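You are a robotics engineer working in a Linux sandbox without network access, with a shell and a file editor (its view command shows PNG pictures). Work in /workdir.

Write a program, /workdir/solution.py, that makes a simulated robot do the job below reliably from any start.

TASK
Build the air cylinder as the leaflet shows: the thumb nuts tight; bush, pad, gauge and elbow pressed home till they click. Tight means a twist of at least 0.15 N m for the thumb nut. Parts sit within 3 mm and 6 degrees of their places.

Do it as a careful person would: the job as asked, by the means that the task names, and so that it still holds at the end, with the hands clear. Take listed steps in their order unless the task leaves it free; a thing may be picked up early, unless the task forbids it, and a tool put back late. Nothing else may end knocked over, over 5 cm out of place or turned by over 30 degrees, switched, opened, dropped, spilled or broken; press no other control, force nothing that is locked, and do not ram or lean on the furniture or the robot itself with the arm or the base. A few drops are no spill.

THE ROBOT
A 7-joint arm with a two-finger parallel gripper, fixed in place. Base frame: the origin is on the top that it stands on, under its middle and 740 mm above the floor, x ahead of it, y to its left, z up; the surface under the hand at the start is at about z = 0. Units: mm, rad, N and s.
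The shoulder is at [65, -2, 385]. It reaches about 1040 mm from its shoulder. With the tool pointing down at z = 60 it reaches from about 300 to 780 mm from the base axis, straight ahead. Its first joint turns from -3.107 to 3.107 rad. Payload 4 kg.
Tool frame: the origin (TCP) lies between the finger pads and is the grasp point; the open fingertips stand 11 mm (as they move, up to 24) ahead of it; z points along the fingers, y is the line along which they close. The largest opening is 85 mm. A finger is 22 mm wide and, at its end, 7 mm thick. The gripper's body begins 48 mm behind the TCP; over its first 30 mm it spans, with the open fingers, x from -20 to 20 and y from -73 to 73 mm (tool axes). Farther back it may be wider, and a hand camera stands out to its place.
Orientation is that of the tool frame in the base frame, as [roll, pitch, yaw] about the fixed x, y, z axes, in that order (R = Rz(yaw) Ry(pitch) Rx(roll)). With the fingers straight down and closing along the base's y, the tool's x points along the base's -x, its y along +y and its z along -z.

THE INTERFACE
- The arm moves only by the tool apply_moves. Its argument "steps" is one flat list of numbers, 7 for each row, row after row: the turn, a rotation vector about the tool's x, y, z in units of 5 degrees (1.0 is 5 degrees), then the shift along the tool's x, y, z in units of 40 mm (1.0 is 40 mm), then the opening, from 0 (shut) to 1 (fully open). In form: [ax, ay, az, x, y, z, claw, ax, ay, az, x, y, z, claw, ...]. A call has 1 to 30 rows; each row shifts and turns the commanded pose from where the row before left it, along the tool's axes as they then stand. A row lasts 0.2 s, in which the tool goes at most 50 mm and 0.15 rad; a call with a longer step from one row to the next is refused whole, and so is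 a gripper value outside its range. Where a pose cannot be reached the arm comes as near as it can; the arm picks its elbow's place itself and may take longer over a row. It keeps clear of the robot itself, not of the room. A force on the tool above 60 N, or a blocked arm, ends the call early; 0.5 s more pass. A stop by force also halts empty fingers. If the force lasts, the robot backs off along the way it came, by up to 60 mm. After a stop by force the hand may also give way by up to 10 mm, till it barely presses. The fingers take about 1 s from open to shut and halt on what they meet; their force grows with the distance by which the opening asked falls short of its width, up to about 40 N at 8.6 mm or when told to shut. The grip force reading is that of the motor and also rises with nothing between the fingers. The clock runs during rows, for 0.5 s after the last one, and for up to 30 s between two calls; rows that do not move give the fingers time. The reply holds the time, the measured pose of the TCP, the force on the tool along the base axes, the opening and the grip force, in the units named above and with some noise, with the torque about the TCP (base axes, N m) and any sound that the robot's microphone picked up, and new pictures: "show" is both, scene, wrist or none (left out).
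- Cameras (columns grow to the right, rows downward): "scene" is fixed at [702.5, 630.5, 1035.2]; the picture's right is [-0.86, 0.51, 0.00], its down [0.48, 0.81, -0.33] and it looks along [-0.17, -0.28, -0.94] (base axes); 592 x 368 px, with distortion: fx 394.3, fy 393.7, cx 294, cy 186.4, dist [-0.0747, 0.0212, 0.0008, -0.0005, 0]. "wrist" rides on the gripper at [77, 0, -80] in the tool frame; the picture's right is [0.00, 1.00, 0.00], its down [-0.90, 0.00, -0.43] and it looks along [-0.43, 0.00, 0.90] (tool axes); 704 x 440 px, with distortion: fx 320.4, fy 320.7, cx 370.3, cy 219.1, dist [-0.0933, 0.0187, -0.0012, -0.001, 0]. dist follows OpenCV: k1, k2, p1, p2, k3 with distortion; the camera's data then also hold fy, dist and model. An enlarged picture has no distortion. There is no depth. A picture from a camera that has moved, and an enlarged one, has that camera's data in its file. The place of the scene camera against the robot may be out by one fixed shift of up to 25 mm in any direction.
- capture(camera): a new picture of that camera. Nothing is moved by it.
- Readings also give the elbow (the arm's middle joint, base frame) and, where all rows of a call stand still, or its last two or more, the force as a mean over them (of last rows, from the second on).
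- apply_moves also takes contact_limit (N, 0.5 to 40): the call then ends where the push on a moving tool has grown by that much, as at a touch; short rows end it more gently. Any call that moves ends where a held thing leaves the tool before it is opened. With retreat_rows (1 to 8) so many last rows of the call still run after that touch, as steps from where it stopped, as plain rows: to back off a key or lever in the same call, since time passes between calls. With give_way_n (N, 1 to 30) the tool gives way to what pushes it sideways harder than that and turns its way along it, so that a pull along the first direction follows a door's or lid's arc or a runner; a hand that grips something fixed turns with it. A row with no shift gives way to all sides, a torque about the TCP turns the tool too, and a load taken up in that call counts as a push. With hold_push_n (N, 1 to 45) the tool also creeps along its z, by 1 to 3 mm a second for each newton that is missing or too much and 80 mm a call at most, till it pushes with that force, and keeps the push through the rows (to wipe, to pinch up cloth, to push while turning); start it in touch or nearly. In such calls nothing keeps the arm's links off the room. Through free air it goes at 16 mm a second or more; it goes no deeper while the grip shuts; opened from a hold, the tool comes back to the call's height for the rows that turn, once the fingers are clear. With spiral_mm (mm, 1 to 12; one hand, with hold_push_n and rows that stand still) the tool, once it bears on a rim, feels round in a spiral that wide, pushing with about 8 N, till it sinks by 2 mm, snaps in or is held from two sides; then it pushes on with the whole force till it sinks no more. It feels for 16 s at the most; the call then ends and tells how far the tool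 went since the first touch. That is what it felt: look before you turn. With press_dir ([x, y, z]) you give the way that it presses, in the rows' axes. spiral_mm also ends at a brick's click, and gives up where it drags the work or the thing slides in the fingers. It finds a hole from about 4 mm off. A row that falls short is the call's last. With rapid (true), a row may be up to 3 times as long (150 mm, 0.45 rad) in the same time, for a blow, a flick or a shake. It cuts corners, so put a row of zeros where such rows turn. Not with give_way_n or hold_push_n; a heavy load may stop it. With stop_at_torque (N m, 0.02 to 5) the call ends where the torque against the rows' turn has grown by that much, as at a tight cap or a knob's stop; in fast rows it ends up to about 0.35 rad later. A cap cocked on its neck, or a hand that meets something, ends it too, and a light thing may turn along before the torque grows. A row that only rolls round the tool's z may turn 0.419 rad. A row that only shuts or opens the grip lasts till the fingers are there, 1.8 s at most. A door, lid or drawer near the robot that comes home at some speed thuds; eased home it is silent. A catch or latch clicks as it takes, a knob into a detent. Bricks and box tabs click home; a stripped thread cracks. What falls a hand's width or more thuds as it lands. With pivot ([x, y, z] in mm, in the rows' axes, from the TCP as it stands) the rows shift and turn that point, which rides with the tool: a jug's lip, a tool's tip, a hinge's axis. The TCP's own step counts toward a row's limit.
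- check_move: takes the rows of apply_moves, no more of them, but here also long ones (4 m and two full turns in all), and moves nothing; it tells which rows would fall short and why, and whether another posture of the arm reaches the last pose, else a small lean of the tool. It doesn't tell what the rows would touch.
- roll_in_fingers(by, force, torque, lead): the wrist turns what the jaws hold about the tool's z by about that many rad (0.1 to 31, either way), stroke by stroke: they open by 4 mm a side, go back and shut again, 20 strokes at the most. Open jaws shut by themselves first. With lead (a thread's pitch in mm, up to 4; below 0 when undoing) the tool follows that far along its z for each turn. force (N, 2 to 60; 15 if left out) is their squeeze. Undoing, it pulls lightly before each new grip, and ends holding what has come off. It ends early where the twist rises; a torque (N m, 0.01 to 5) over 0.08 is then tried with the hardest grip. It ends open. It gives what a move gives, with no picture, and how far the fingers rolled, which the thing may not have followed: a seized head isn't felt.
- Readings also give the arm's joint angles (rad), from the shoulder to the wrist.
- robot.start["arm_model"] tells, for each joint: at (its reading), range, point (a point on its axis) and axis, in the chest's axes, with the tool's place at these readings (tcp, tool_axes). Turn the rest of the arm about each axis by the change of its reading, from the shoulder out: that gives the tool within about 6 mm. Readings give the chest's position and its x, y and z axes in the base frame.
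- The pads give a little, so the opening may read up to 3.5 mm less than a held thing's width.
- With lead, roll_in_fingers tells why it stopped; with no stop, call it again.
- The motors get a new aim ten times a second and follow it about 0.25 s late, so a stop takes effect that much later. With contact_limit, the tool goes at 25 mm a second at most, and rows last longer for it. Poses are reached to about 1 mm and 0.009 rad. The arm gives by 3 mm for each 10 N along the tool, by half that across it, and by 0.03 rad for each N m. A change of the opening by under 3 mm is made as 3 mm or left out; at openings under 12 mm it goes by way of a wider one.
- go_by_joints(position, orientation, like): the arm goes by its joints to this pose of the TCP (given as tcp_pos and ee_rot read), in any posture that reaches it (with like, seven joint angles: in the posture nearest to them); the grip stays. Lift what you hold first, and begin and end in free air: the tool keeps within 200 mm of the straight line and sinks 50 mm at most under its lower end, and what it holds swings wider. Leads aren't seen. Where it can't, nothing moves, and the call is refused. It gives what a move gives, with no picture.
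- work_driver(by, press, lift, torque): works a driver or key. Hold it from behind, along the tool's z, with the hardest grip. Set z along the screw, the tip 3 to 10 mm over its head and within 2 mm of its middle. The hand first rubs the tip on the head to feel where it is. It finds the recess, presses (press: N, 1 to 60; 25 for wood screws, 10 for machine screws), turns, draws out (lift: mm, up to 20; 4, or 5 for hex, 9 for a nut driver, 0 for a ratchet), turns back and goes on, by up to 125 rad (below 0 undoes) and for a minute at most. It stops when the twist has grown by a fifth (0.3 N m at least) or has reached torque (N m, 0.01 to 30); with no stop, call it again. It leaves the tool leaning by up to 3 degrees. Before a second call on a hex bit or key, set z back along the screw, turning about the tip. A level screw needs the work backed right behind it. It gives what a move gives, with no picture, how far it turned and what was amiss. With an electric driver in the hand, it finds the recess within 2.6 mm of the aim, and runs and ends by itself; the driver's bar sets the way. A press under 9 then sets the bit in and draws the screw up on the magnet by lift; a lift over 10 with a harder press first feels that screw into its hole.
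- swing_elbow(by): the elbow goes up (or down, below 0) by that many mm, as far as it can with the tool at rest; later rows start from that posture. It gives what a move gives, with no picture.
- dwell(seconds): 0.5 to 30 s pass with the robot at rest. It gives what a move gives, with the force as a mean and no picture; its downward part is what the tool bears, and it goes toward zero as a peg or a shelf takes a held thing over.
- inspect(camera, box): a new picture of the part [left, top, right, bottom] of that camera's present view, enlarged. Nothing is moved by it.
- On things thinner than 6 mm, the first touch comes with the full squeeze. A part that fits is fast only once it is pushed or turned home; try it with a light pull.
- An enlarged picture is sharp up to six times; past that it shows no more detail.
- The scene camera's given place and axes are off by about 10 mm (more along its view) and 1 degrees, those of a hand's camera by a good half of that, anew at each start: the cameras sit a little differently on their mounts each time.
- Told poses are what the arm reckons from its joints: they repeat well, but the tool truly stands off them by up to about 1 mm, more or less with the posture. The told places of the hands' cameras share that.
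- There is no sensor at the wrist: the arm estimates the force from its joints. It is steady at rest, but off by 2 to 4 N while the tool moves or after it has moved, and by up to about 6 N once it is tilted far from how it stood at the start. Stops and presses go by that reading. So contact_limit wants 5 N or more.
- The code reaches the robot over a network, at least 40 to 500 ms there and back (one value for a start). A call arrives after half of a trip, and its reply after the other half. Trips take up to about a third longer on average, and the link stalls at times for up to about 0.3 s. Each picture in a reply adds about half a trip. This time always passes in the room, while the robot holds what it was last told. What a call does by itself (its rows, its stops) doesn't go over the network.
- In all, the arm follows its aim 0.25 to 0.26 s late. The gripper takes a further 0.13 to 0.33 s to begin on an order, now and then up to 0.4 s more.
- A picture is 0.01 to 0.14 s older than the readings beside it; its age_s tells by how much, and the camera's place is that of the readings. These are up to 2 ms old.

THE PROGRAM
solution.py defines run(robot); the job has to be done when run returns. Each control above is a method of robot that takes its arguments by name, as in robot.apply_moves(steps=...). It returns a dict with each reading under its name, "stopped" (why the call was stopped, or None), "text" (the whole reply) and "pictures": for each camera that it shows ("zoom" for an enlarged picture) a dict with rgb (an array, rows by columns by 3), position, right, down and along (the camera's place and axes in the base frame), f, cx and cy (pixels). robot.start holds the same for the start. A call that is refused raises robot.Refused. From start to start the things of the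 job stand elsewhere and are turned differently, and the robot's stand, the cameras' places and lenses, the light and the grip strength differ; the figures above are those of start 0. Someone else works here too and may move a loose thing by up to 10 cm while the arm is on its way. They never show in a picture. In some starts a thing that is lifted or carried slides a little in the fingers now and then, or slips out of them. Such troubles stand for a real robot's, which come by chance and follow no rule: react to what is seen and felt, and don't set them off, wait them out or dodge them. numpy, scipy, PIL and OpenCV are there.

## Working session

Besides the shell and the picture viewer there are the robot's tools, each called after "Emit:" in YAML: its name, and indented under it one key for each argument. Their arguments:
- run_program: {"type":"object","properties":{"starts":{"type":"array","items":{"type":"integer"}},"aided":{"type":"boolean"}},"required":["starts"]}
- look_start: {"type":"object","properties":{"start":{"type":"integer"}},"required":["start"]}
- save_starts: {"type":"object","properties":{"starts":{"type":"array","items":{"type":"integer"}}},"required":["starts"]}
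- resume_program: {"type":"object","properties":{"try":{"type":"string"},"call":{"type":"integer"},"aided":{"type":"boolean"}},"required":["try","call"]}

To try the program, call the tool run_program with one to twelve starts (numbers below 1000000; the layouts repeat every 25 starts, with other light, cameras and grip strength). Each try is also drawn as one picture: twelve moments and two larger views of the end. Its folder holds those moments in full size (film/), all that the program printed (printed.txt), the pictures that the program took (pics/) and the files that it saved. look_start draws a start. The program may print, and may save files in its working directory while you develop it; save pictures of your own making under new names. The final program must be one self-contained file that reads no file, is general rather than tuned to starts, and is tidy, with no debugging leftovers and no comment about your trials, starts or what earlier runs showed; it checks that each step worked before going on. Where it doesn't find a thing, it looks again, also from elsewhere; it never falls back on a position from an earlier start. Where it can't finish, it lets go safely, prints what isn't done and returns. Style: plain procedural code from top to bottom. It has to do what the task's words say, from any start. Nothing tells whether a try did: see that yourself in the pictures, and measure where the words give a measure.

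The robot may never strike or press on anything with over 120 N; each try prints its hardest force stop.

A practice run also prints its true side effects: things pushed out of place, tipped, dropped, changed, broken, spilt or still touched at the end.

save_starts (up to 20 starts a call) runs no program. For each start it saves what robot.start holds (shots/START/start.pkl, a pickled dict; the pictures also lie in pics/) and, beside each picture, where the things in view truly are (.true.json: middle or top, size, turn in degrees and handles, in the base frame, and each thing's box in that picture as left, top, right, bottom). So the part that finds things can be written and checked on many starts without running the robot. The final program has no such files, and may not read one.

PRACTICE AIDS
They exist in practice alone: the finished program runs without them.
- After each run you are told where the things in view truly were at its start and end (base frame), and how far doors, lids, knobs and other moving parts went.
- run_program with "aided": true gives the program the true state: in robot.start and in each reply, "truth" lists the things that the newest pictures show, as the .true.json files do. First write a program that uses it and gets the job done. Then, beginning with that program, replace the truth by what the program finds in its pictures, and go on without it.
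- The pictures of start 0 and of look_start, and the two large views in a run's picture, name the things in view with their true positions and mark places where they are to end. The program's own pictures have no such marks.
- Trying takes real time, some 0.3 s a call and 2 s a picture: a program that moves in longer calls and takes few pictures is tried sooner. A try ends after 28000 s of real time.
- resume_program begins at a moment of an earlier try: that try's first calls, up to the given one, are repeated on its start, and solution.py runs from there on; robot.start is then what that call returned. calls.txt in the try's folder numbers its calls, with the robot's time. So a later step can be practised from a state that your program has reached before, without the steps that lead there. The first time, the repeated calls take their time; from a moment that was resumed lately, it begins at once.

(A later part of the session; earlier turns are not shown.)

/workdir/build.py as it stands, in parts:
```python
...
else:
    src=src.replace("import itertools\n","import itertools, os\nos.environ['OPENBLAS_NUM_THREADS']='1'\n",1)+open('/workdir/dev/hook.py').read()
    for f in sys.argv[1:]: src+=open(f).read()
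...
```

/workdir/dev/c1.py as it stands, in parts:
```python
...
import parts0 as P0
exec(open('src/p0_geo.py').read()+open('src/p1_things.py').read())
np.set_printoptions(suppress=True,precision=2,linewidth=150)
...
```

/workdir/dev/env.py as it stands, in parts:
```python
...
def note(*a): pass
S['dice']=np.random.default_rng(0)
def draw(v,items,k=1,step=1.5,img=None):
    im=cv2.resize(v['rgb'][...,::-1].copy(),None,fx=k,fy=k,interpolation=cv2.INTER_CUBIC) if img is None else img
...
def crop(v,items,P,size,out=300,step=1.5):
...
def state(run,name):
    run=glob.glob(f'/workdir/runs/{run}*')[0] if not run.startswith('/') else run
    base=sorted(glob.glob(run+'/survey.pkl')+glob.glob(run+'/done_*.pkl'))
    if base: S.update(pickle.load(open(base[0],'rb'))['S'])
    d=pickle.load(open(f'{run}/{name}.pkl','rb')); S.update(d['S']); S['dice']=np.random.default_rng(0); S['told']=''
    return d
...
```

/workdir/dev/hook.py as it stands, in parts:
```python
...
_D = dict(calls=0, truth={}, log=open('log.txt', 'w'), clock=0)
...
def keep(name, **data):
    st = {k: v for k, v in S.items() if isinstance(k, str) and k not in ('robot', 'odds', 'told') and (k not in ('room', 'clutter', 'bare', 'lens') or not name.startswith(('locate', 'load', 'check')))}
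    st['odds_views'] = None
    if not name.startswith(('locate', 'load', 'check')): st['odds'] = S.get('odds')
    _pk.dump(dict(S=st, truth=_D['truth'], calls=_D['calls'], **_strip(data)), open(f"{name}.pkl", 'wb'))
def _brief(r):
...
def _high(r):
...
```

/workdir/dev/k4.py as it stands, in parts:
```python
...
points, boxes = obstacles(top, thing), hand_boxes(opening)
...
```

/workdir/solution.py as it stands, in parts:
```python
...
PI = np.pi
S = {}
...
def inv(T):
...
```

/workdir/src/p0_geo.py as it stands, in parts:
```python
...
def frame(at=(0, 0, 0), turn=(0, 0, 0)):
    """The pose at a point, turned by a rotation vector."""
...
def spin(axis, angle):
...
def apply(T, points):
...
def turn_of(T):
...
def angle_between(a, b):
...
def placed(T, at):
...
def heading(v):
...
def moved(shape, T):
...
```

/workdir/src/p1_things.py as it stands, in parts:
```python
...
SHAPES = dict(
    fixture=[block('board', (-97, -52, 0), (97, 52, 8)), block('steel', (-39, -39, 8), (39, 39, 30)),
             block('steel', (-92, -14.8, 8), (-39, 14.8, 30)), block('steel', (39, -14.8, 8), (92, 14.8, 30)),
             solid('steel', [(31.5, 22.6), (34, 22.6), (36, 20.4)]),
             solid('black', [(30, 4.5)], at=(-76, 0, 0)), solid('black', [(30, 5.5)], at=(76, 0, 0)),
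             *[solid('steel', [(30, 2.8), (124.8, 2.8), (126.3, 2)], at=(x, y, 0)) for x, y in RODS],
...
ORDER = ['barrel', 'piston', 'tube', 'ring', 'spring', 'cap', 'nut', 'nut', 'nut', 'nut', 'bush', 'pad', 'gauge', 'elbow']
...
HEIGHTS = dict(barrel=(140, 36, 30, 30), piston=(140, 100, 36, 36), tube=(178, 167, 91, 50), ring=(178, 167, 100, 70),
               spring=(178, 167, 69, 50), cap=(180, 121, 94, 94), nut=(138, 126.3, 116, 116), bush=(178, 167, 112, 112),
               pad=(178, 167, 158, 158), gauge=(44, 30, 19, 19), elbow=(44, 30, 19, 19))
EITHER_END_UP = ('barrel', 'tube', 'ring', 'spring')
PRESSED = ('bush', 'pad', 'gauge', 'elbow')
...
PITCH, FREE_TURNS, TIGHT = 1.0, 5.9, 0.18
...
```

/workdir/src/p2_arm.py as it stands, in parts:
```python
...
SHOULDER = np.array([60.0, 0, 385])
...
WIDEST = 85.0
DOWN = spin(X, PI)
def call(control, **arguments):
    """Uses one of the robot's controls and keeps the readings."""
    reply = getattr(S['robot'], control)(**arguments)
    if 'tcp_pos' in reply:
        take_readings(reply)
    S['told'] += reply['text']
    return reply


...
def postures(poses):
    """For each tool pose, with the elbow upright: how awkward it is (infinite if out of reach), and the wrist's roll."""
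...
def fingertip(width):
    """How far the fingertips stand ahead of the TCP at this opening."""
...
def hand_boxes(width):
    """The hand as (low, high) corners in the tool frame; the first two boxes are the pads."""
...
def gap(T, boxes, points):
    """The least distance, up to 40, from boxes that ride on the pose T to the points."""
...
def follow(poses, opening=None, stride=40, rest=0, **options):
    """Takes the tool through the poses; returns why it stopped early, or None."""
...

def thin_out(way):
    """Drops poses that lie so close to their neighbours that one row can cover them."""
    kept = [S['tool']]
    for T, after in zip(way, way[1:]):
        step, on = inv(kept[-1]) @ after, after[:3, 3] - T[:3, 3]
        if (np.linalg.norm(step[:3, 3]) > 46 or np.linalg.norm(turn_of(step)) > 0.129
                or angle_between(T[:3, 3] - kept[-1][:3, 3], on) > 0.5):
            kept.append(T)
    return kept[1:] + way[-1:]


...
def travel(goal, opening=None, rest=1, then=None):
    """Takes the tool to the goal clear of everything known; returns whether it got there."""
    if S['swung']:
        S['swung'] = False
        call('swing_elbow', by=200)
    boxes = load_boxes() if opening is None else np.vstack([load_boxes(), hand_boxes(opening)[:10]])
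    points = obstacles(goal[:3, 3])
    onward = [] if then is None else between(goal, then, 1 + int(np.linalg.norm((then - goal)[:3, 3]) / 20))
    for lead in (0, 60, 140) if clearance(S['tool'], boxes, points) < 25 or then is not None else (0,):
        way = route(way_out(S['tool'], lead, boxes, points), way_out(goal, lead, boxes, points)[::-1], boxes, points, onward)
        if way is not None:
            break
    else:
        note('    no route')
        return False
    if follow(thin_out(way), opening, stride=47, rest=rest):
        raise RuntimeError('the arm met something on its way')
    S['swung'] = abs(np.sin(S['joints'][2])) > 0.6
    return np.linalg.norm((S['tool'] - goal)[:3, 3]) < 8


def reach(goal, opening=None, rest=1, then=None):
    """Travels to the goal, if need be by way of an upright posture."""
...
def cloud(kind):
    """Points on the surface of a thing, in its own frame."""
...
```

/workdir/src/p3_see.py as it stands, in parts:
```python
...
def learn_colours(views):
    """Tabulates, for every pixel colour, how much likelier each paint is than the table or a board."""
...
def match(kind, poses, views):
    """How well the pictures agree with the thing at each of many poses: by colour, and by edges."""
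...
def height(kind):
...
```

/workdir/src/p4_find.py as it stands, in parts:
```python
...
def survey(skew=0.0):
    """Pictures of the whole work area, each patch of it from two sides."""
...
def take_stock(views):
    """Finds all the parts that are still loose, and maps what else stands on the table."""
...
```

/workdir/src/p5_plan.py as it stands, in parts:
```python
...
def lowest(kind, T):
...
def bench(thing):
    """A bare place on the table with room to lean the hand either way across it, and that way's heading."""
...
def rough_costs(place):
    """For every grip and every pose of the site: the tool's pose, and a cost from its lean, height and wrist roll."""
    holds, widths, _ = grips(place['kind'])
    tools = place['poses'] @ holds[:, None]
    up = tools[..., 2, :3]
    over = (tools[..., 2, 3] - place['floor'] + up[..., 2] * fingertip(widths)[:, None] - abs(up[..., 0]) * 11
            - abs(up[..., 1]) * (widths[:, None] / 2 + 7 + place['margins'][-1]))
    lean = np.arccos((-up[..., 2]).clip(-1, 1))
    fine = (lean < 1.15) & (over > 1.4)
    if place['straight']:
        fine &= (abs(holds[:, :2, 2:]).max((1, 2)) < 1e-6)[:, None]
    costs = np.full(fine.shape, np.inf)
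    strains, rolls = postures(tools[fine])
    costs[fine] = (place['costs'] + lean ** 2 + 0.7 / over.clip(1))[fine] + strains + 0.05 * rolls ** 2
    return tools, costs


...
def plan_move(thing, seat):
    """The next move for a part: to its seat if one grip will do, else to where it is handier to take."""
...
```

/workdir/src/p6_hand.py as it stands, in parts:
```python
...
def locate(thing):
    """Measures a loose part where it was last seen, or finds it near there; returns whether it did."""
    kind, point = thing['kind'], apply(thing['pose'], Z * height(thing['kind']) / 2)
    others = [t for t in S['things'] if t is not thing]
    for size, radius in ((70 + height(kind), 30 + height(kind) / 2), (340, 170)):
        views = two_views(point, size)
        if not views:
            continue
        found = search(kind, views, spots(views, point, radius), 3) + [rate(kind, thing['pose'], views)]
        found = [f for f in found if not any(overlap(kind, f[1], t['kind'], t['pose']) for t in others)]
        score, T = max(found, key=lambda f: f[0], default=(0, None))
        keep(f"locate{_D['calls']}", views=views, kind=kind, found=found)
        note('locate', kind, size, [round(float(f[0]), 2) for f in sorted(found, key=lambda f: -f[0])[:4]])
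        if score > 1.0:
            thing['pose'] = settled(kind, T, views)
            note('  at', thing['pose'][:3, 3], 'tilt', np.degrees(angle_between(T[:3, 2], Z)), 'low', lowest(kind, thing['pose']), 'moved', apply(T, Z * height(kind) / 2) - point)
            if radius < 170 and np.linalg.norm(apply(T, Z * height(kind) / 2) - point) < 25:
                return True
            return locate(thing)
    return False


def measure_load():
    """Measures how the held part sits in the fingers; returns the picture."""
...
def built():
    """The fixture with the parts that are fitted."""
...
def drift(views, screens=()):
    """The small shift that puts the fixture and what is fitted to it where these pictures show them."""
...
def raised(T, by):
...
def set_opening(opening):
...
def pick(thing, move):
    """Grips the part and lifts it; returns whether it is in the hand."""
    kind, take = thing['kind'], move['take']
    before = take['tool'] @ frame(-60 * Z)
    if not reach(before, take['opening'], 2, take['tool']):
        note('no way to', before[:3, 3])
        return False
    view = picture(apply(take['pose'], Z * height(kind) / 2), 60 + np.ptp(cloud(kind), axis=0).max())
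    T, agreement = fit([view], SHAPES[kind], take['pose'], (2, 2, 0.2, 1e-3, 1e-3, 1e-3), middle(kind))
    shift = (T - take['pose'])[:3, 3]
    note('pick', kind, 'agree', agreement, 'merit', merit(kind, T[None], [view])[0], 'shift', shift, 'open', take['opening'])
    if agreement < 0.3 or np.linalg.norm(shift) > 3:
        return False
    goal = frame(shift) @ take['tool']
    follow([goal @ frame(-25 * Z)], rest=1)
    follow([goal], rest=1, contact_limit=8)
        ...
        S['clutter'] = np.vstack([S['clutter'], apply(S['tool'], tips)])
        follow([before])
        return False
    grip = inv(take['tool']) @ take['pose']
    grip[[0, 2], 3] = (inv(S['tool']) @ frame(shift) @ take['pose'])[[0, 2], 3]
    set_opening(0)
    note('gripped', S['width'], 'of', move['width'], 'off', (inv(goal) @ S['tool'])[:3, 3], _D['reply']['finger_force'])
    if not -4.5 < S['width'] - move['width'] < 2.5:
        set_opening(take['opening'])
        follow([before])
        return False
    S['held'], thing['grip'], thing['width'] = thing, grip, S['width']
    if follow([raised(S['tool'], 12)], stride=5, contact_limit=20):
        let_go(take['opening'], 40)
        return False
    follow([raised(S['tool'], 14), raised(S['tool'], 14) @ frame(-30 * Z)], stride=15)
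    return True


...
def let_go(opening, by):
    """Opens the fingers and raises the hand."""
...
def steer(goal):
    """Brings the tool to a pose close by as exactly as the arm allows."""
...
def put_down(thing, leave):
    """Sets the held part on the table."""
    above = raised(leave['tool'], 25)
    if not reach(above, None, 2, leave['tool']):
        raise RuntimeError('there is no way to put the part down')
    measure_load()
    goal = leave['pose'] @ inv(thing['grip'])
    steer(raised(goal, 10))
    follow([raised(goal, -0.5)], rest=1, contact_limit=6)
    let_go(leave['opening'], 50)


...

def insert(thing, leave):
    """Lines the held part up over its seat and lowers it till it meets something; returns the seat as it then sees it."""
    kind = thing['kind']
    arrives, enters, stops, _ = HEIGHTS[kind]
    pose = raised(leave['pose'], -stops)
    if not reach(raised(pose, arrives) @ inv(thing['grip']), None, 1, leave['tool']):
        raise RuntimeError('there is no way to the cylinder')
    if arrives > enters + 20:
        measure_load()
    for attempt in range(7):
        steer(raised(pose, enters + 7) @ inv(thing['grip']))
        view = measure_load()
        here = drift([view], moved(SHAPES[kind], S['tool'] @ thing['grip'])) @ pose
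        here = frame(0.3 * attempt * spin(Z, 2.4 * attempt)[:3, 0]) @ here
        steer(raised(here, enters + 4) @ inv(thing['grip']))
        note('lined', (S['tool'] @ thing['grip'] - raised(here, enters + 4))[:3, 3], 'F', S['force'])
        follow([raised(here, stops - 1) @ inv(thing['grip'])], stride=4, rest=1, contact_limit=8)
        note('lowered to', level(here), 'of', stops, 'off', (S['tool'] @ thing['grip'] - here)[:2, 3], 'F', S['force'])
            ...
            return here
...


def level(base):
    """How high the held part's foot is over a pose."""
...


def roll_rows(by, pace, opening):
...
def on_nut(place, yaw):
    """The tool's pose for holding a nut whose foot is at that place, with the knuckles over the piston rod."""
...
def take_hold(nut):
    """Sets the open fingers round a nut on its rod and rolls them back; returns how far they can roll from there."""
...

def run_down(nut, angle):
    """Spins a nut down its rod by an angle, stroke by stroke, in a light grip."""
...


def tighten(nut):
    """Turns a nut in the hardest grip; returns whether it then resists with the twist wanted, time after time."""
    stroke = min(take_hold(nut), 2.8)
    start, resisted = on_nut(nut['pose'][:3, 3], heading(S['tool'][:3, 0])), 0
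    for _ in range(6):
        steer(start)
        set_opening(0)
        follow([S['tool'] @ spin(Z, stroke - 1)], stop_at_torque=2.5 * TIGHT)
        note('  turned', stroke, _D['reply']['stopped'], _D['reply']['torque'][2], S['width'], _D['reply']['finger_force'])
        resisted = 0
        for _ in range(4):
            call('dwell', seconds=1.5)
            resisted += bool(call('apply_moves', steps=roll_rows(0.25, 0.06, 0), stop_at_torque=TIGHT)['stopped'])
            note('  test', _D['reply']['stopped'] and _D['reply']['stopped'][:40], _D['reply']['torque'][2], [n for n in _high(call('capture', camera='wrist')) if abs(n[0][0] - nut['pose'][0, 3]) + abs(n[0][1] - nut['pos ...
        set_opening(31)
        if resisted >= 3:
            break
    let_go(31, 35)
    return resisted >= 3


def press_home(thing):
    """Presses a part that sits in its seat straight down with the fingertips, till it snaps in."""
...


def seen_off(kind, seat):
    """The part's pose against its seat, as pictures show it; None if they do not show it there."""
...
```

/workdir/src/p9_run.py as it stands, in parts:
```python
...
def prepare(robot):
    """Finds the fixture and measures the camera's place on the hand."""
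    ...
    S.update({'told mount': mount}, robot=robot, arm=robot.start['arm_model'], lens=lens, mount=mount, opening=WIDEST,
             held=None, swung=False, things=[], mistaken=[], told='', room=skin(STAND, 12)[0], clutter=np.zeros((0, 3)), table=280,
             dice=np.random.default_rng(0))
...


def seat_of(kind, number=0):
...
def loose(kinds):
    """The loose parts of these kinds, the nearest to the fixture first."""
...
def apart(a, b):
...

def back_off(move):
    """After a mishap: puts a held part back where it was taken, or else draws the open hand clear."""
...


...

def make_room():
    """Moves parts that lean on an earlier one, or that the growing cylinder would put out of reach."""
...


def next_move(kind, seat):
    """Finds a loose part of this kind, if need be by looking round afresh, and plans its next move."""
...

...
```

```bash
cd /workdir; grep -n "no route" runs/028_start10/log.txt | cut -c1-40 | tr '\n' ' '; cat >> dev/k4.py <<'E'
tools = [frame(top + fingertip(opening) * Z, Z * yaw) @ DOWN for yaw in np.arange(24) * PI / 12]
room = np.array([min(gap(raised(T, rise), boxes[2:], points) for rise in (-5, 10, 30)) for T in tools])
strains, rolls = postures(tools); print(room,strains,rolls,sep='\n')
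E
python3 dev/k4.py | tail -6
```

```text
11:[47 115s]     no route 12:[47 115s]     no route 13:[47 115s]     no route 14:[47 115s]     no route 15:[47 115s]     no route 16:[47 115s]     no route 17:[47 115s]     no route 18:[47 115s]     no route 19:[47 115s]     no route 38:[53 163s]     no route 39:[53 163s]     no route 40:[53 163s]     no route 41:[53 163s]     no route 42:[53 163s]     no route 43:[53 163s]     no route 44:[53 163s]     no route 45:[53 163s]     no route 46:[53 163s]     no route 428:[1032 2053s]     no route 2.8797932657906435 [20.5, 20.5, 24.7, 26.5, 17.0, 22.7, 13.2, 22.7, 4.7, 18.3, 4.8, 19.3, 2.2, 40.0, 40.0, 39.8]
3.141592653589793 [20.5, 20.5, 26.5, 26.5, 22.0, 21.8, 20.9, 20.5, 14.4, 14.0, 14.0, 21.8, 3.8, 40.0, 40.0, 40.0]
[('fixture', True, array([ 0., -0.,  0.])), ('tube', True, array([ 0., -0., 50.])), ('cap', True, array([ 0., -0., 94.])), ('nut', True, array([ 30., -31., 116.])), ('ring', True, array([ 0., -0., 70.])), ('nut', True, array([-31., -31., 116.])), ('nut', True, array([ 31.,  31., 116.])), ('nut', True, array([-30.,  31., 116.])), ('gauge', False, array([-76.,   0.,  22.])), ('spring', True, array([ 0., -0., 50.])), ('bush', True, array([  0.,  -0., 112.])), ('piston', True, array([ 0., -0., 36.])), ('barrel', True, array([ 0., -0., 30.])), ('pad', True, array([  0.,  -0., 158.])), ('elbow', False, array([ 177., -285.,   10.]))]
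[-14.62 -10.96  -7.74 -14.36 -14.36 -11.61  -7.48 -11.66 -14.36 -14.21  -7.12   2.17   3.81   2.51  -7.74 -14.36 -14.36 -11.61  -7.48 -11.66 -14.36 -14.21  -7.12 -11.7 ]
[inf inf inf inf inf inf inf inf inf inf inf inf inf inf inf inf inf inf inf inf inf inf inf inf]
[-0.87 -0.61 -0.34 -0.08  0.18  0.44  0.7   0.96  1.23  1.49  1.75  2.01  2.27  2.54  2.8   3.06 -2.96 -2.7  -2.44 -2.18 -1.92 -1.65 -1.39 -1.13]
```

```bash
cd /workdir; for k in 10 4; do grep -E "turned|  test" runs/028_start$k/log.txt | sed -E 's/stopped in row ([0-9]+): the torque[^ ]*( [a-z]+)*/S\1/; s/stopped in row ([0-9]+): the tw[a-z ]*/S\1/' | awk '/turned/{printf "\n%s", $0} /test/{printf " | %s %s %s", $4,$5,$NF}' | cut -c1-230 | head -14; echo; done; grep -m3 "  test" runs/028_start10/log.txt;  grep -c turned runs/028_start{1,4,10,15}/log.txt; grep -l crack runs/028*/log.txt
```

```text
[500 1226s]   turned 2.80 None -0.08 21.60 28.50 | S4 -0.01 106.0)] | None 0.15 92.0)] | None -0.05 78.0)] | None 0.02 63.0)]
[516 1254s]   turned 2.80 None 0.05 21.60 28.90 | S3 -0.22 -21.0)] | S3 -0.07 -21.0)] | S2 -0.04 -21.0)] | S2 0.03 -22.0)]
[543 1290s]   turned 2.80 None 0.07 22.00 28.80 | None 0.12 -70.0)] | None -0.07 -85.0)] | None -0.09 -99.0)] | None 0.09 -113.0)]
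[560 1321s]   turned 2.80 None -0.06 21.60 28.60 | S4 0.06 136.0)] | None -0.04 122.0)] | S3 -0.05 117.0)] | S3 -0.03 113.0)]
[587 1358s]   turned 2.80 None 0.05 22.00 28.90 | None 0.15 -102.0)] | None -0.03 -116.0)] | S3 -0.01 -122.0)] | None 0.02 -136.0)]
[603 1386s]   turned 2.80 None 0.25 21.20 29.10 | S3 -0.11 132.0)] | S2 -0.12 131.0)] | S3 0.09 128.0)] | None 0.12 116.0)]
[629 1421s]   turned 2.80 None 0.20 22.00 28.80 | None 0.10 20.0)] | None -0.03 6.0)] | None 0.06 -8.0)] | None 0.20 -22.0)]
[645 1449s]   turned 2.80 None 0.02 22.00 28.60 | None 0.13 -139.0)] | None 0.10 -153.0)] | None 0.09 -167.0)] | S3 -0.01 -174.0)]
[663 1481s]   turned 2.80 None 0.22 21.60 28.70 | S3 -0.04 105.0)] | S2 0.01 103.0)] | S2 -0.20 102.0)] | S2 -0.04 101.0)]
[687 1514s]   turned 2.80 None -0.13 21.60 28.80 | S2 -0.05 -21.0)] | S5 -0.10 -21.0)] | S2 -0.13 -21.0)] | None 0.19 -21.0)]
[713 1550s]   turned 2.80 None -0.04 21.60 29.00 | S3 0.07 3.0)] | None 0.11 -11.0)] | S5 0.01 -19.0)] | S3 0.04 -24.0)]
[740 1592s]   turned 2.80 None 0.26 22.00 28.40 | None 0.18 66.0)] | S2 -0.12 66.0)] | S2 0.12 66.0)] | S2 -0.11 66.0)]
[765 1627s]   turned 2.80 None 0.29 21.60 29.00 | S2 0.03 53.0)] | S3 -0.06 53.0)] | S2 0.04 53.0)] | S2 -0.08 53.0)]


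[453 1135s]   turned 2.80 None -0.06 21.20 43.40 | None 0.05 -147.0)] | None 0.08 -161.0)] | S3 -0.15 -167.0)] | S3 -0.20 -169.0)]
[470 1164s]   turned 2.80 None 0.18 21.50 43.60 | None 0.02 173.0)] | S4 -0.25 174.0)] | S3 -0.22 174.0)] | S2 -0.21 174.0)]
[496 1202s]   turned 2.80 S9; the commanded pose is now the measured one -0.14 21.50 43.70 | S2 -0.20 61.0)] | S2 -0.19 61.0)] | S2 -0.10 60.0)] | S2 -0.03 60.0)]
[521 1238s]   turned 2.80 None 0.09 21.50 43.90 | S2 -0.13 -134.0)] | S2 -0.18 -136.0)] | S2 -0.09 -136.0)] | S2 -0.21 -137.0)]
[548 1275s]   turned 2.80 None -0.03 22.00 43.60 | None 0.02 -103.0)] | None -0.02 -117.0)] | None 0.06 -131.0)] | None -0.04 -145.0)]
[566 1308s]   turned 2.80 None 0.10 21.50 44.00 | None -0.02 96.0)] | None 0.06 81.0)] | None 0.03 67.0)] | S2 -0.01 65.0)]
[584 1338s]   turned 2.80 S6; the commanded pose is now the measured one -0.21 21.20 43.40 | S2 -0.16 56.0)] | S2 -0.12 56.0)] | S2 -0.16 56.0)] | S2 -0.02 56.0)]
[611 1374s]   turned 2.80 S3; the commanded pose is now the measured one 0.07 21.50 44.20 | S2 0.08 174.0)] | S2 -0.07 174.0)] | S2 0.08 174.0)] | S2 0.02 174.0)]
[637 1413s]   turned 2.80 None -0.12 22.00 43.50 | S4 -0.06 59.0)] | None 0.04 59.0)] | S2 0.02 59.0)] | S2 0.07 59.0)]
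[664 1450s]   turned 2.80 S5; the commanded pose is now the measured one 0.01 21.20 43.80 | S2 -0.12 -150.0)] | S2 0.07 -151.0)] | S2 -0.18 -152.0)] | S3 -0.09 -153.0)]
[692 1491s]   turned 2.80 S7; the commanded pose is now the measured one -0.08 21.50 43.70 | S2 -0.05 52.0)] | S2 -0.06 52.0)] | S2 -0.13 52.0)] | S2 0.00 52.0)]

[503 1230s]   test stopped in row 4: the torque grew by the -0.01 [([401.0, 246.0, 127.0], 0, 106.0)]
[506 1234s]   test None 0.15 [([401.0, 246.0, 126.0], 0, 92.0)]
[509 1238s]   test None -0.05 [([401.0, 246.0, 126.0], 0, 78.0)]
runs/028_start1/log.txt:16
runs/028_start4/log.txt:11
runs/028_start10/log.txt:13
runs/028_start15/log.txt:14
```

```bash
cd /workdir; cat > dev/k5.py <<'E'
exec(open('/workdir/dev/env.py').read())
d=state(sys.argv[1],sys.argv[2]); kind=d['kind']; f=sorted(d['found'],key=lambda f:-f[0])
ims=[]
for s,T in f[:1]:
    print(s,T[:3,3],np.degrees(angle_between(T[:3,2],Z)),match(kind,T[None],d['views']))
    for v in d['views']:
        P=apply(T,Z*height(kind)/2); sz=60+height(kind)
        ims+=[crop(v,[],P,sz,300),crop(v,[(SHAPES[kind],T)],P,sz,300)]
cv2.imwrite('/tmp/f.png',np.hstack(ims))
E
python3 dev/k5.py 028_start2 locate57; grep -h "locate barrel" runs/028*/log.txt | cut -c1-60
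```

```text
0.9532747808843851 [503.5   31.56   0.4 ] 0.1720128250153487 (array([0.19]), array([0.31]))
[55 162s] locate barrel 140.00 [1.22, 1.15]
[78 242s] locate barrel 140.00 [1.4, 1.38, 1.36]
[94 277s] locate barrel 140.00 [1.25, 1.21, 0.7, 0.61]
[98 287s] locate barrel 140.00 [1.29, 1.27, 1.26]
[108 312s] locate barrel 140.00 [1.41, 1.35, 1.31]
[94 261s] locate barrel 140.00 [1.4, 1.33]
[57 153s] locate barrel 140.00 [1.23, 1.2, 0.91]
[57 144s] locate barrel 140.00 [0.95, 0.88]
[61 152s] locate barrel 340 [0.83, 0.76, 0.67, 0.6]
[57 168s] locate barrel 140.00 [1.19, 0.87]
[63 178s] locate barrel 140.00 [1.51, 1.5, 1.43]
[56 151s] locate barrel 140.00 [1.12, 1.1, 0.92]
```

View /tmp/f.png

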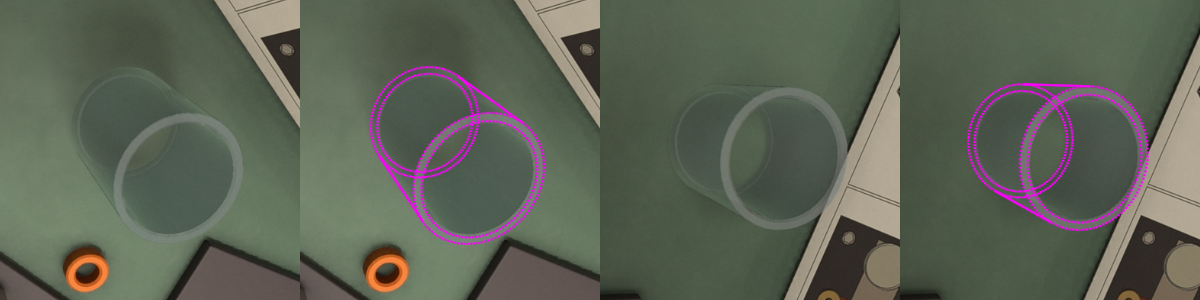

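```bash
cd /workdir; python3 - <<'E'
import re
def sub(f,old,new,n=1):
    s=open(f).read(); assert s.count(old)>=1,(f,old); open(f,'w').write(s.replace(old,new) if n==0 else s.replace(old,new,n))
def between(f,a,b,new):
    s=open(f).read(); i=s.index(a); j=s.index(b,i) if b else len(s); open(f,'w').write(s[:i]+new+s[j:])
A,P,H,R='src/p2_arm.py','src/p5_plan.py','src/p6_hand.py','src/p9_run.py'
sub(A,"S['told'] += reply['text']","S['heard'] += reply['text'].partition('heard:')[2]")
sub(A,"stride=47, rest=rest","stride=32 if S['held'] else 47, rest=rest")
sub(A,"np.linalg.norm(step[:3, 3]) > 46 or","np.linalg.norm(step[:3, 3]) > stride or")
sub(A,"def thin_out(way):","def thin_out(way, stride):")
sub(A,"    if follow(thin_out(way), opening, stride=32 if S['held'] else 47, rest=rest):","    stride = 30 if S['held'] else 46\n    if follow(thin_out(way, stride), opening, stride + 1, rest):")
sub(P,"    return tools, costs\n","""    for T in S['failed']:
        costs += 5 * ((np.linalg.norm(tools[..., :3, 3] - T[:3, 3], axis=-1) < 30)
                      & ((tools[..., :3, :3] * T[:3, :3]).sum((-1, -2)) > 2.88))
    return tools, costs
""")
sub(H,"        if score > 1.0:","        if score > (0.8 if kind == 'barrel' else 1.0):")
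sub(H,"""        note('no way to', before[:3, 3])
""","""        note('no way to', before[:3, 3])
        S['failed'].append(take['tool'])
""")
sub(H,"""        set_opening(take['opening'])
        follow([before])
""","""        S['failed'].append(take['tool'])
        set_opening(take['opening'])
        follow([before])
""")
sub(H,"S['held'], thing['grip'], thing['width'] = thing, grip, S['width']","S['held'] = thing\n    thing.update(grip=grip, width=S['width'], source=take)")
sub(H,"""        raise RuntimeError('there is no way to put the part down')""","""        S['failed'].append(leave['tool'])
        raise RuntimeError('there is no way to put the part down')""")
between(H,"def insert(","def level(",'''def downward():
    """Straight down, in the tool's axes."""
    return (-S['tool'][2, :3]).tolist()


def insert(thing, leave):
    """Lines the held part up over its seat and lowers it till it meets something; returns the seat as it then sees it."""
    kind = thing['kind']
    arrives, enters, stops, _ = HEIGHTS[kind]
    pose, engaged = raised(leave['pose'], -stops), ENGAGED.get(kind, stops + 1.7)
    if reach(raised(pose, arrives) @ inv(thing['grip']), None, 1, leave['tool']):
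        if arrives > enters + 20:
            measure_load()
        for attempt in range(5):
            steer(raised(pose, enters + 7) @ inv(thing['grip']))
            view = measure_load()
            here = drift([view], moved(SHAPES[kind], S['tool'] @ thing['grip'])) @ pose
            here = frame(0.4 * attempt * spin(Z, 2.4 * attempt)[:3, 0]) @ here
            steer(raised(here, enters + 4) @ inv(thing['grip']))
            note('lined', (S['tool'] @ thing['grip'] - raised(here, enters + 4))[:3, 3], 'F', S['force'])
            follow([raised(here, stops - 1) @ inv(thing['grip'])], stride=4, rest=1, contact_limit=8)
            note('lowered to', level(here), 'of', stops, 'off', (S['tool'] @ thing['grip'] - here)[:2, 3], 'F', S['force'])
            if level(here) > engaged and kind in PRESSED and attempt:
                follow([], rest=3, hold_push_n=12, spiral_mm=4, press_dir=downward())
                note('spiral to', level(here), 'off', (S['tool'] @ thing['grip'] - here)[:2, 3], _brief(_D['reply']))
            if level(here) < engaged:
                return here
            follow([raised(S['tool'], max(0, enters + 3 - level(here)))], stride=8)
    S['failed'].append(leave['tool'])
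    raise RuntimeError(f'the {kind} was not brought into its seat')


''')
between(H,"def run_down(","def tighten(",'''def run_down(nut):
    """Spins a nut down its rod by the turns that it has left to go, stroke by stroke, in a light grip."""
    count = int(2 * PI * nut['turns'] / take_hold(nut)) + 1
    by = 2 * PI * nut['turns'] / count
    for stroke in range(count):
        lead = PITCH * by / (2 * PI)
        sink = S['tool'][2, 3] - on_nut(nut['pose'][:3, 3] - lead * Z, 0)[2, 3]
        rows = roll_rows(0, 1, 31) + roll_rows(-by * (stroke > 0), 0.4, 31) + [0, 0, 0, 0, 0, float(sink) / 80, 31 / WIDEST]
        stopped = call('apply_moves', steps=rows + roll_rows(0, 1, 19) + roll_rows(by, 0.4, 19))['stopped']
        note('stroke', by, S['tool'][:3, 3], S['width'], S['force'], S['joints'])
        if stopped or S['width'] < 20.3:
            break
        nut.update(pose=raised(nut['pose'], -lead), turns=nut['turns'] - by / (2 * PI))
    let_go(31, 35)
    if nut['turns'] > 0.01:
        raise RuntimeError('the nut did not run down')


''')
between(H,"def tighten(","def press_home(",'''def tighten(nut):
    """Turns a nut in the hardest grip till it resists time after time with the twist wanted; returns the strokes taken."""
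    stroke = min(take_hold(nut), 2.8)
    start = on_nut(nut['pose'][:3, 3], heading(S['tool'][:3, 0]))
    for strokes in range(1, 8):
        steer(start)
        set_opening(0)
        follow([S['tool'] @ spin(Z, stroke - 1)], stop_at_torque=2.5 * TIGHT)
        note('  turned', stroke, bool(_D['reply']['stopped']), _D['reply']['torque'][2], S['width'], _D['reply']['finger_force'])
        resisted = 0
        for _ in range(4):
            call('dwell', seconds=1.5)
            resisted += bool(call('apply_moves', steps=roll_rows(0.25, 0.06, 0), stop_at_torque=TIGHT)['stopped'])
        note('  resisted', resisted, [n for n in _high(call('capture', camera='wrist')) if abs(n[0][0] - nut['pose'][0, 3]) + abs(n[0][1] - nut['pose'][1, 3]) < 9])
        set_opening(31)
        if resisted >= 3:
            break
    let_go(31, 35)
    return strokes


''')
between(H,"def press_home(","def seen_off(",'''def snapped():
    return 'snap' in S['heard'] or 'click' in S['heard']


def press_home(thing):
    """Presses a part that sits in its seat straight down with the fingertips, till it snaps in."""
    opening = 15 if thing['kind'] == 'bush' else 0
    top = apply(thing['pose'], Z * height(thing['kind']))
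    points, boxes = obstacles(top, thing), hand_boxes(opening)
    yaws, slants = np.array(list(itertools.product(np.arange(24) * PI / 12, (0, -0.15, 0.15, -0.35, 0.35)))).T
    tools = [frame(top, Z * yaw) @ DOWN @ spin(Y, slant) @ frame((9 * np.sign(slant), 0, -fingertip(opening)))
             for yaw, slant in zip(yaws, slants)]
    room = np.array([min(gap(raised(T, rise), boxes[2:], points) for rise in (-5, 10, 30)) for T in tools])
    strains, rolls = postures(tools)
    for k in np.argsort(strains + 0.05 * rolls ** 2 + 4 / room.clip(0.1, 12) + 8 * abs(slants))[:4]:
        if room[k] > 1.5 and reach(raised(tools[k], 45), opening, 1, tools[k]):
            steer(raised(tools[k], 6))
            follow([raised(tools[k], -9)], stride=3, contact_limit=8)
            note('touch', (S['tool'] - tools[k])[:3, 3], S['force'], 'room', room[k], 'slant', slants[k])
            follow([], rest=15, hold_push_n=42, press_dir=downward())
            note('pressed', (S['tool'] - tools[k])[:3, 3], _brief(_D['reply']))
            follow([raised(S['tool'], 8)], stride=4)
            follow([raised(tools[k], 45)], stride=15)
            if snapped():
                return True
    return False


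''')
sub('src/p1_things.py',"EITHER_END_UP =","ENGAGED = dict(nut=127.5, bush=122, pad=165.3, gauge=28, elbow=28)\nEITHER_END_UP =")
sub(R,"mistaken=[], told='',","mistaken=[], failed=[], heard='',")
between(R,"def back_off(","def make_room(",'''def free_hand():
    """Puts down a part that is still held: where it was taken, or else on a bare place."""
    thing = S['held']
    if thing is None:
        return
    leave = thing['source']
    if any(T is leave['tool'] for T in S['failed']):
        spot, R = bench(thing)[0], placed(leave['pose'], (0, 0, 0))
        pose = placed(spin(Z, heading(spot - SHOULDER) - heading(leave['pose'][:3, 3] - SHOULDER)) @ R,
                      spot - lowest(thing['kind'], R) * Z)
        leave = dict(leave, pose=pose, tool=pose @ inv(thing['grip']))
    put_down(thing, leave)


def move_aside(thing):
    """Puts a loose part on a bare place."""
    for _ in range(4):
        try:
            free_hand()
            move = locate(thing) and plan_move(thing, None)
            if not move:
                return
            if pick(thing, move):
                return put_down(thing, move['leave'])
        except RuntimeError as trouble:
            print(f'Trying again: {trouble}.')
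            note('TROUBLE', trouble)


''')
between(R,"def next_move(",None,'''def in_seat(thing, seat):
    """Whether a part stands in its seat, though perhaps not yet home."""
    kind, off = thing['kind'], inv(seat) @ thing['pose']
    highest = ENGAGED[kind] - HEIGHTS[kind][3] if kind in ENGAGED else 3
    return (np.hypot(*off[:2, 3]) < 2.5 and -3 < off[2, 3] < highest and off[2, 2] > 0.99
            and (kind != 'elbow' or abs(turn_of(off)[2]) < 0.06))


def next_move(kind, seat):
    """Finds a loose part of this kind, if need be by looking round afresh, and plans its next move (None if in its seat)."""
    for skew in (None, 0.9, -0.9):
        if skew is not None:
            take_stock(survey(skew))
            S['mistaken'] = []
        for thing in loose([kind]):
            if not locate(thing):
                S['mistaken'].append((kind, thing['pose']))
                continue
            if in_seat(thing, seat):
                return thing, None
            move = plan_move(thing, seat)
            for other in [t for t in loose(ORDER) if not move and t is not thing and apart(thing, t) < 45]:
                move_aside(other)
                move = plan_move(thing, seat)
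                if move:
                    break
            if move:
                note('plan', move['to'], move['cost'], [round(np.degrees(angle_between(move[k]['tool'][:3, 2], -Z))) for k in ('take', 'leave')])
                return thing, move
    raise LookupError(f'no {kind} was found within reach')


def fasten(thing, seat):
    """Spins or presses a part that stands in its seat; returns whether it is then seen to sit right."""
    kind = thing['kind']
    if kind == 'nut':
        thing['pose'] = placed(seat, [*thing['pose'][:2, 3], seat[2, 3] + 0.1 + PITCH * thing.setdefault('turns', 0)])
        if thing['turns'] > 0.1:
            run_down(thing)
    if kind == 'elbow' and not snapped():
        off = seen_off(kind, raised(seat, 3))
        if off is None or abs(turn_of(off)[2]) > 0.06:
            return False
    if kind in PRESSED and not press_home(thing):
        return False
    off = seen_off(kind, seat)
    if kind == 'nut' and off is not None and off[2, 3] > 1.5:
        thing['turns'] = (off[2, 3] - 0.7) / PITCH
        return False
    return off is not None and (abs(off[2, 3]) < 3 or kind in PRESSED)


def fit_part(kind, seat):
    """Brings one part into its seat, by way of the table if it has to be turned over or taken anew."""
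    S['heard'], S['failed'] = '', []
    for _ in range(14):
        try:
            free_hand()
            thing, move = next_move(kind, seat)
            if move:
                if not pick(thing, move):
                    continue
                if move['to'] == 'bench':
                    put_down(thing, move['leave'])
                    continue
                S['heard'], thing['turns'] = '', FREE_TURNS
                base = insert(thing, move['leave'])
                let_go(move['leave']['opening'], HEIGHTS[kind][0] - level(base) + 20)
                keep(f"in_{kind}{_D['calls']}", move=move)
            if (move is None or move['to'] == 'seat') and fasten(thing, seat):
                thing.update(pose=placed(seat, [*thing['pose'][:2, 3], seat[2, 3]]) if kind == 'nut' else seat, fitted=True)
                return
        except RuntimeError as trouble:
            print(f'Trying again: {trouble}.')
            note('TROUBLE', trouble)
    raise LookupError(f'the {kind} would not go into its place')


def tighten_nuts():
    """Tightens the nuts crosswise, round after round, till none of them takes more than one stroke."""
    nuts = [t for t in S['things'] if t['kind'] == 'nut' and t['fitted']]
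    for rounds in range(1, 7):
        if max([tighten(nut) for nut in nuts]) == 1 and rounds >= 3:
            return True
    return False


def give_up():
    """Sets down whatever is held and draws the hand clear."""
    for _ in range(2):
        try:
            free_hand()
        except RuntimeError as trouble:
            print(f'Trying again: {trouble}.')
    if S['held']:
        follow([raised(S['tool'], -S['tool'][2, 3])], stride=5, contact_limit=6)
        let_go(S['width'] + 12, 40)


def run(robot):
    left, tight = list(ORDER), False
    try:
        prepare(robot)
        views = survey()
        learn_colours(views)
        take_stock(views)
        S['table'] = 0
        keep('survey', views=views)
        make_room()
        while left:
            kind = left[0]
            fit_part(kind, seat_of(kind, ORDER.count(kind) - left.count(kind)))
            keep(f"done_{kind}{_D['calls']}")
            left.pop(0)
            if kind == 'nut' and 'nut' not in left:
                tight = tighten_nuts()
    except (LookupError, RuntimeError, robot.Refused) as trouble:
        note(_tb.format_exc())
        print(f'Stopped: {trouble}.')
        give_up()
    left += [] if tight else ['tightening the thumb nuts']
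    print(f"Not done: {', '.join(left)}." if left else 'The air cylinder is built.')
''')
sub('dev/hook.py',"('robot', 'odds', 'told')","('robot', 'odds')")
sub('dev/env.py',"S['told']=''","S['heard']=''; S.setdefault('failed',[])")
sub('dev/env.py',"S['dice']=np.random.default_rng(0)\ndef draw","S['dice']=np.random.default_rng(0); S['failed']=[]\ndef draw")
E
cat > dev/only.py <<'E'
# dev: fit only some kinds, the others stand in as obstacles
_fit_part=fit_part
def fit_part(kind, seat):
    if kind in _ONLY: return _fit_part(kind, seat)
    S['ghost']=np.vstack([S.get('ghost',np.zeros((0,3))),apply(seat,cloud(kind))])
_obstacles=obstacles
def obstacles(near, leave_out=None):
    return np.vstack([_obstacles(near, leave_out), S.get('ghost',np.zeros((0,3)))[::2]])
if 'nut' not in _ONLY: tighten_nuts=lambda: True
E
echo "_ONLY=['gauge','elbow']" > /tmp/o.py; python3 build.py /tmp/o.py dev/only.py
python3 - <<'E'
import numpy as np
exec(open('/workdir/dev/env.py').read())
for sl in (-.35,.35):
    T=DOWN@spin(Y,sl)@frame((9*np.sign(sl),0,-fingertip(0)))
    print(sl,apply(T,[(-11,0,fingertip(0)),(11,0,fingertip(0))]))
E
```

```text
1872 lines
-0.35 [[-18.79   0.     6.86]
 [  1.88  -0.    -0.69]]
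0.35 [[-1.88 -0.   -0.69]
 [18.79  0.    6.86]]
```

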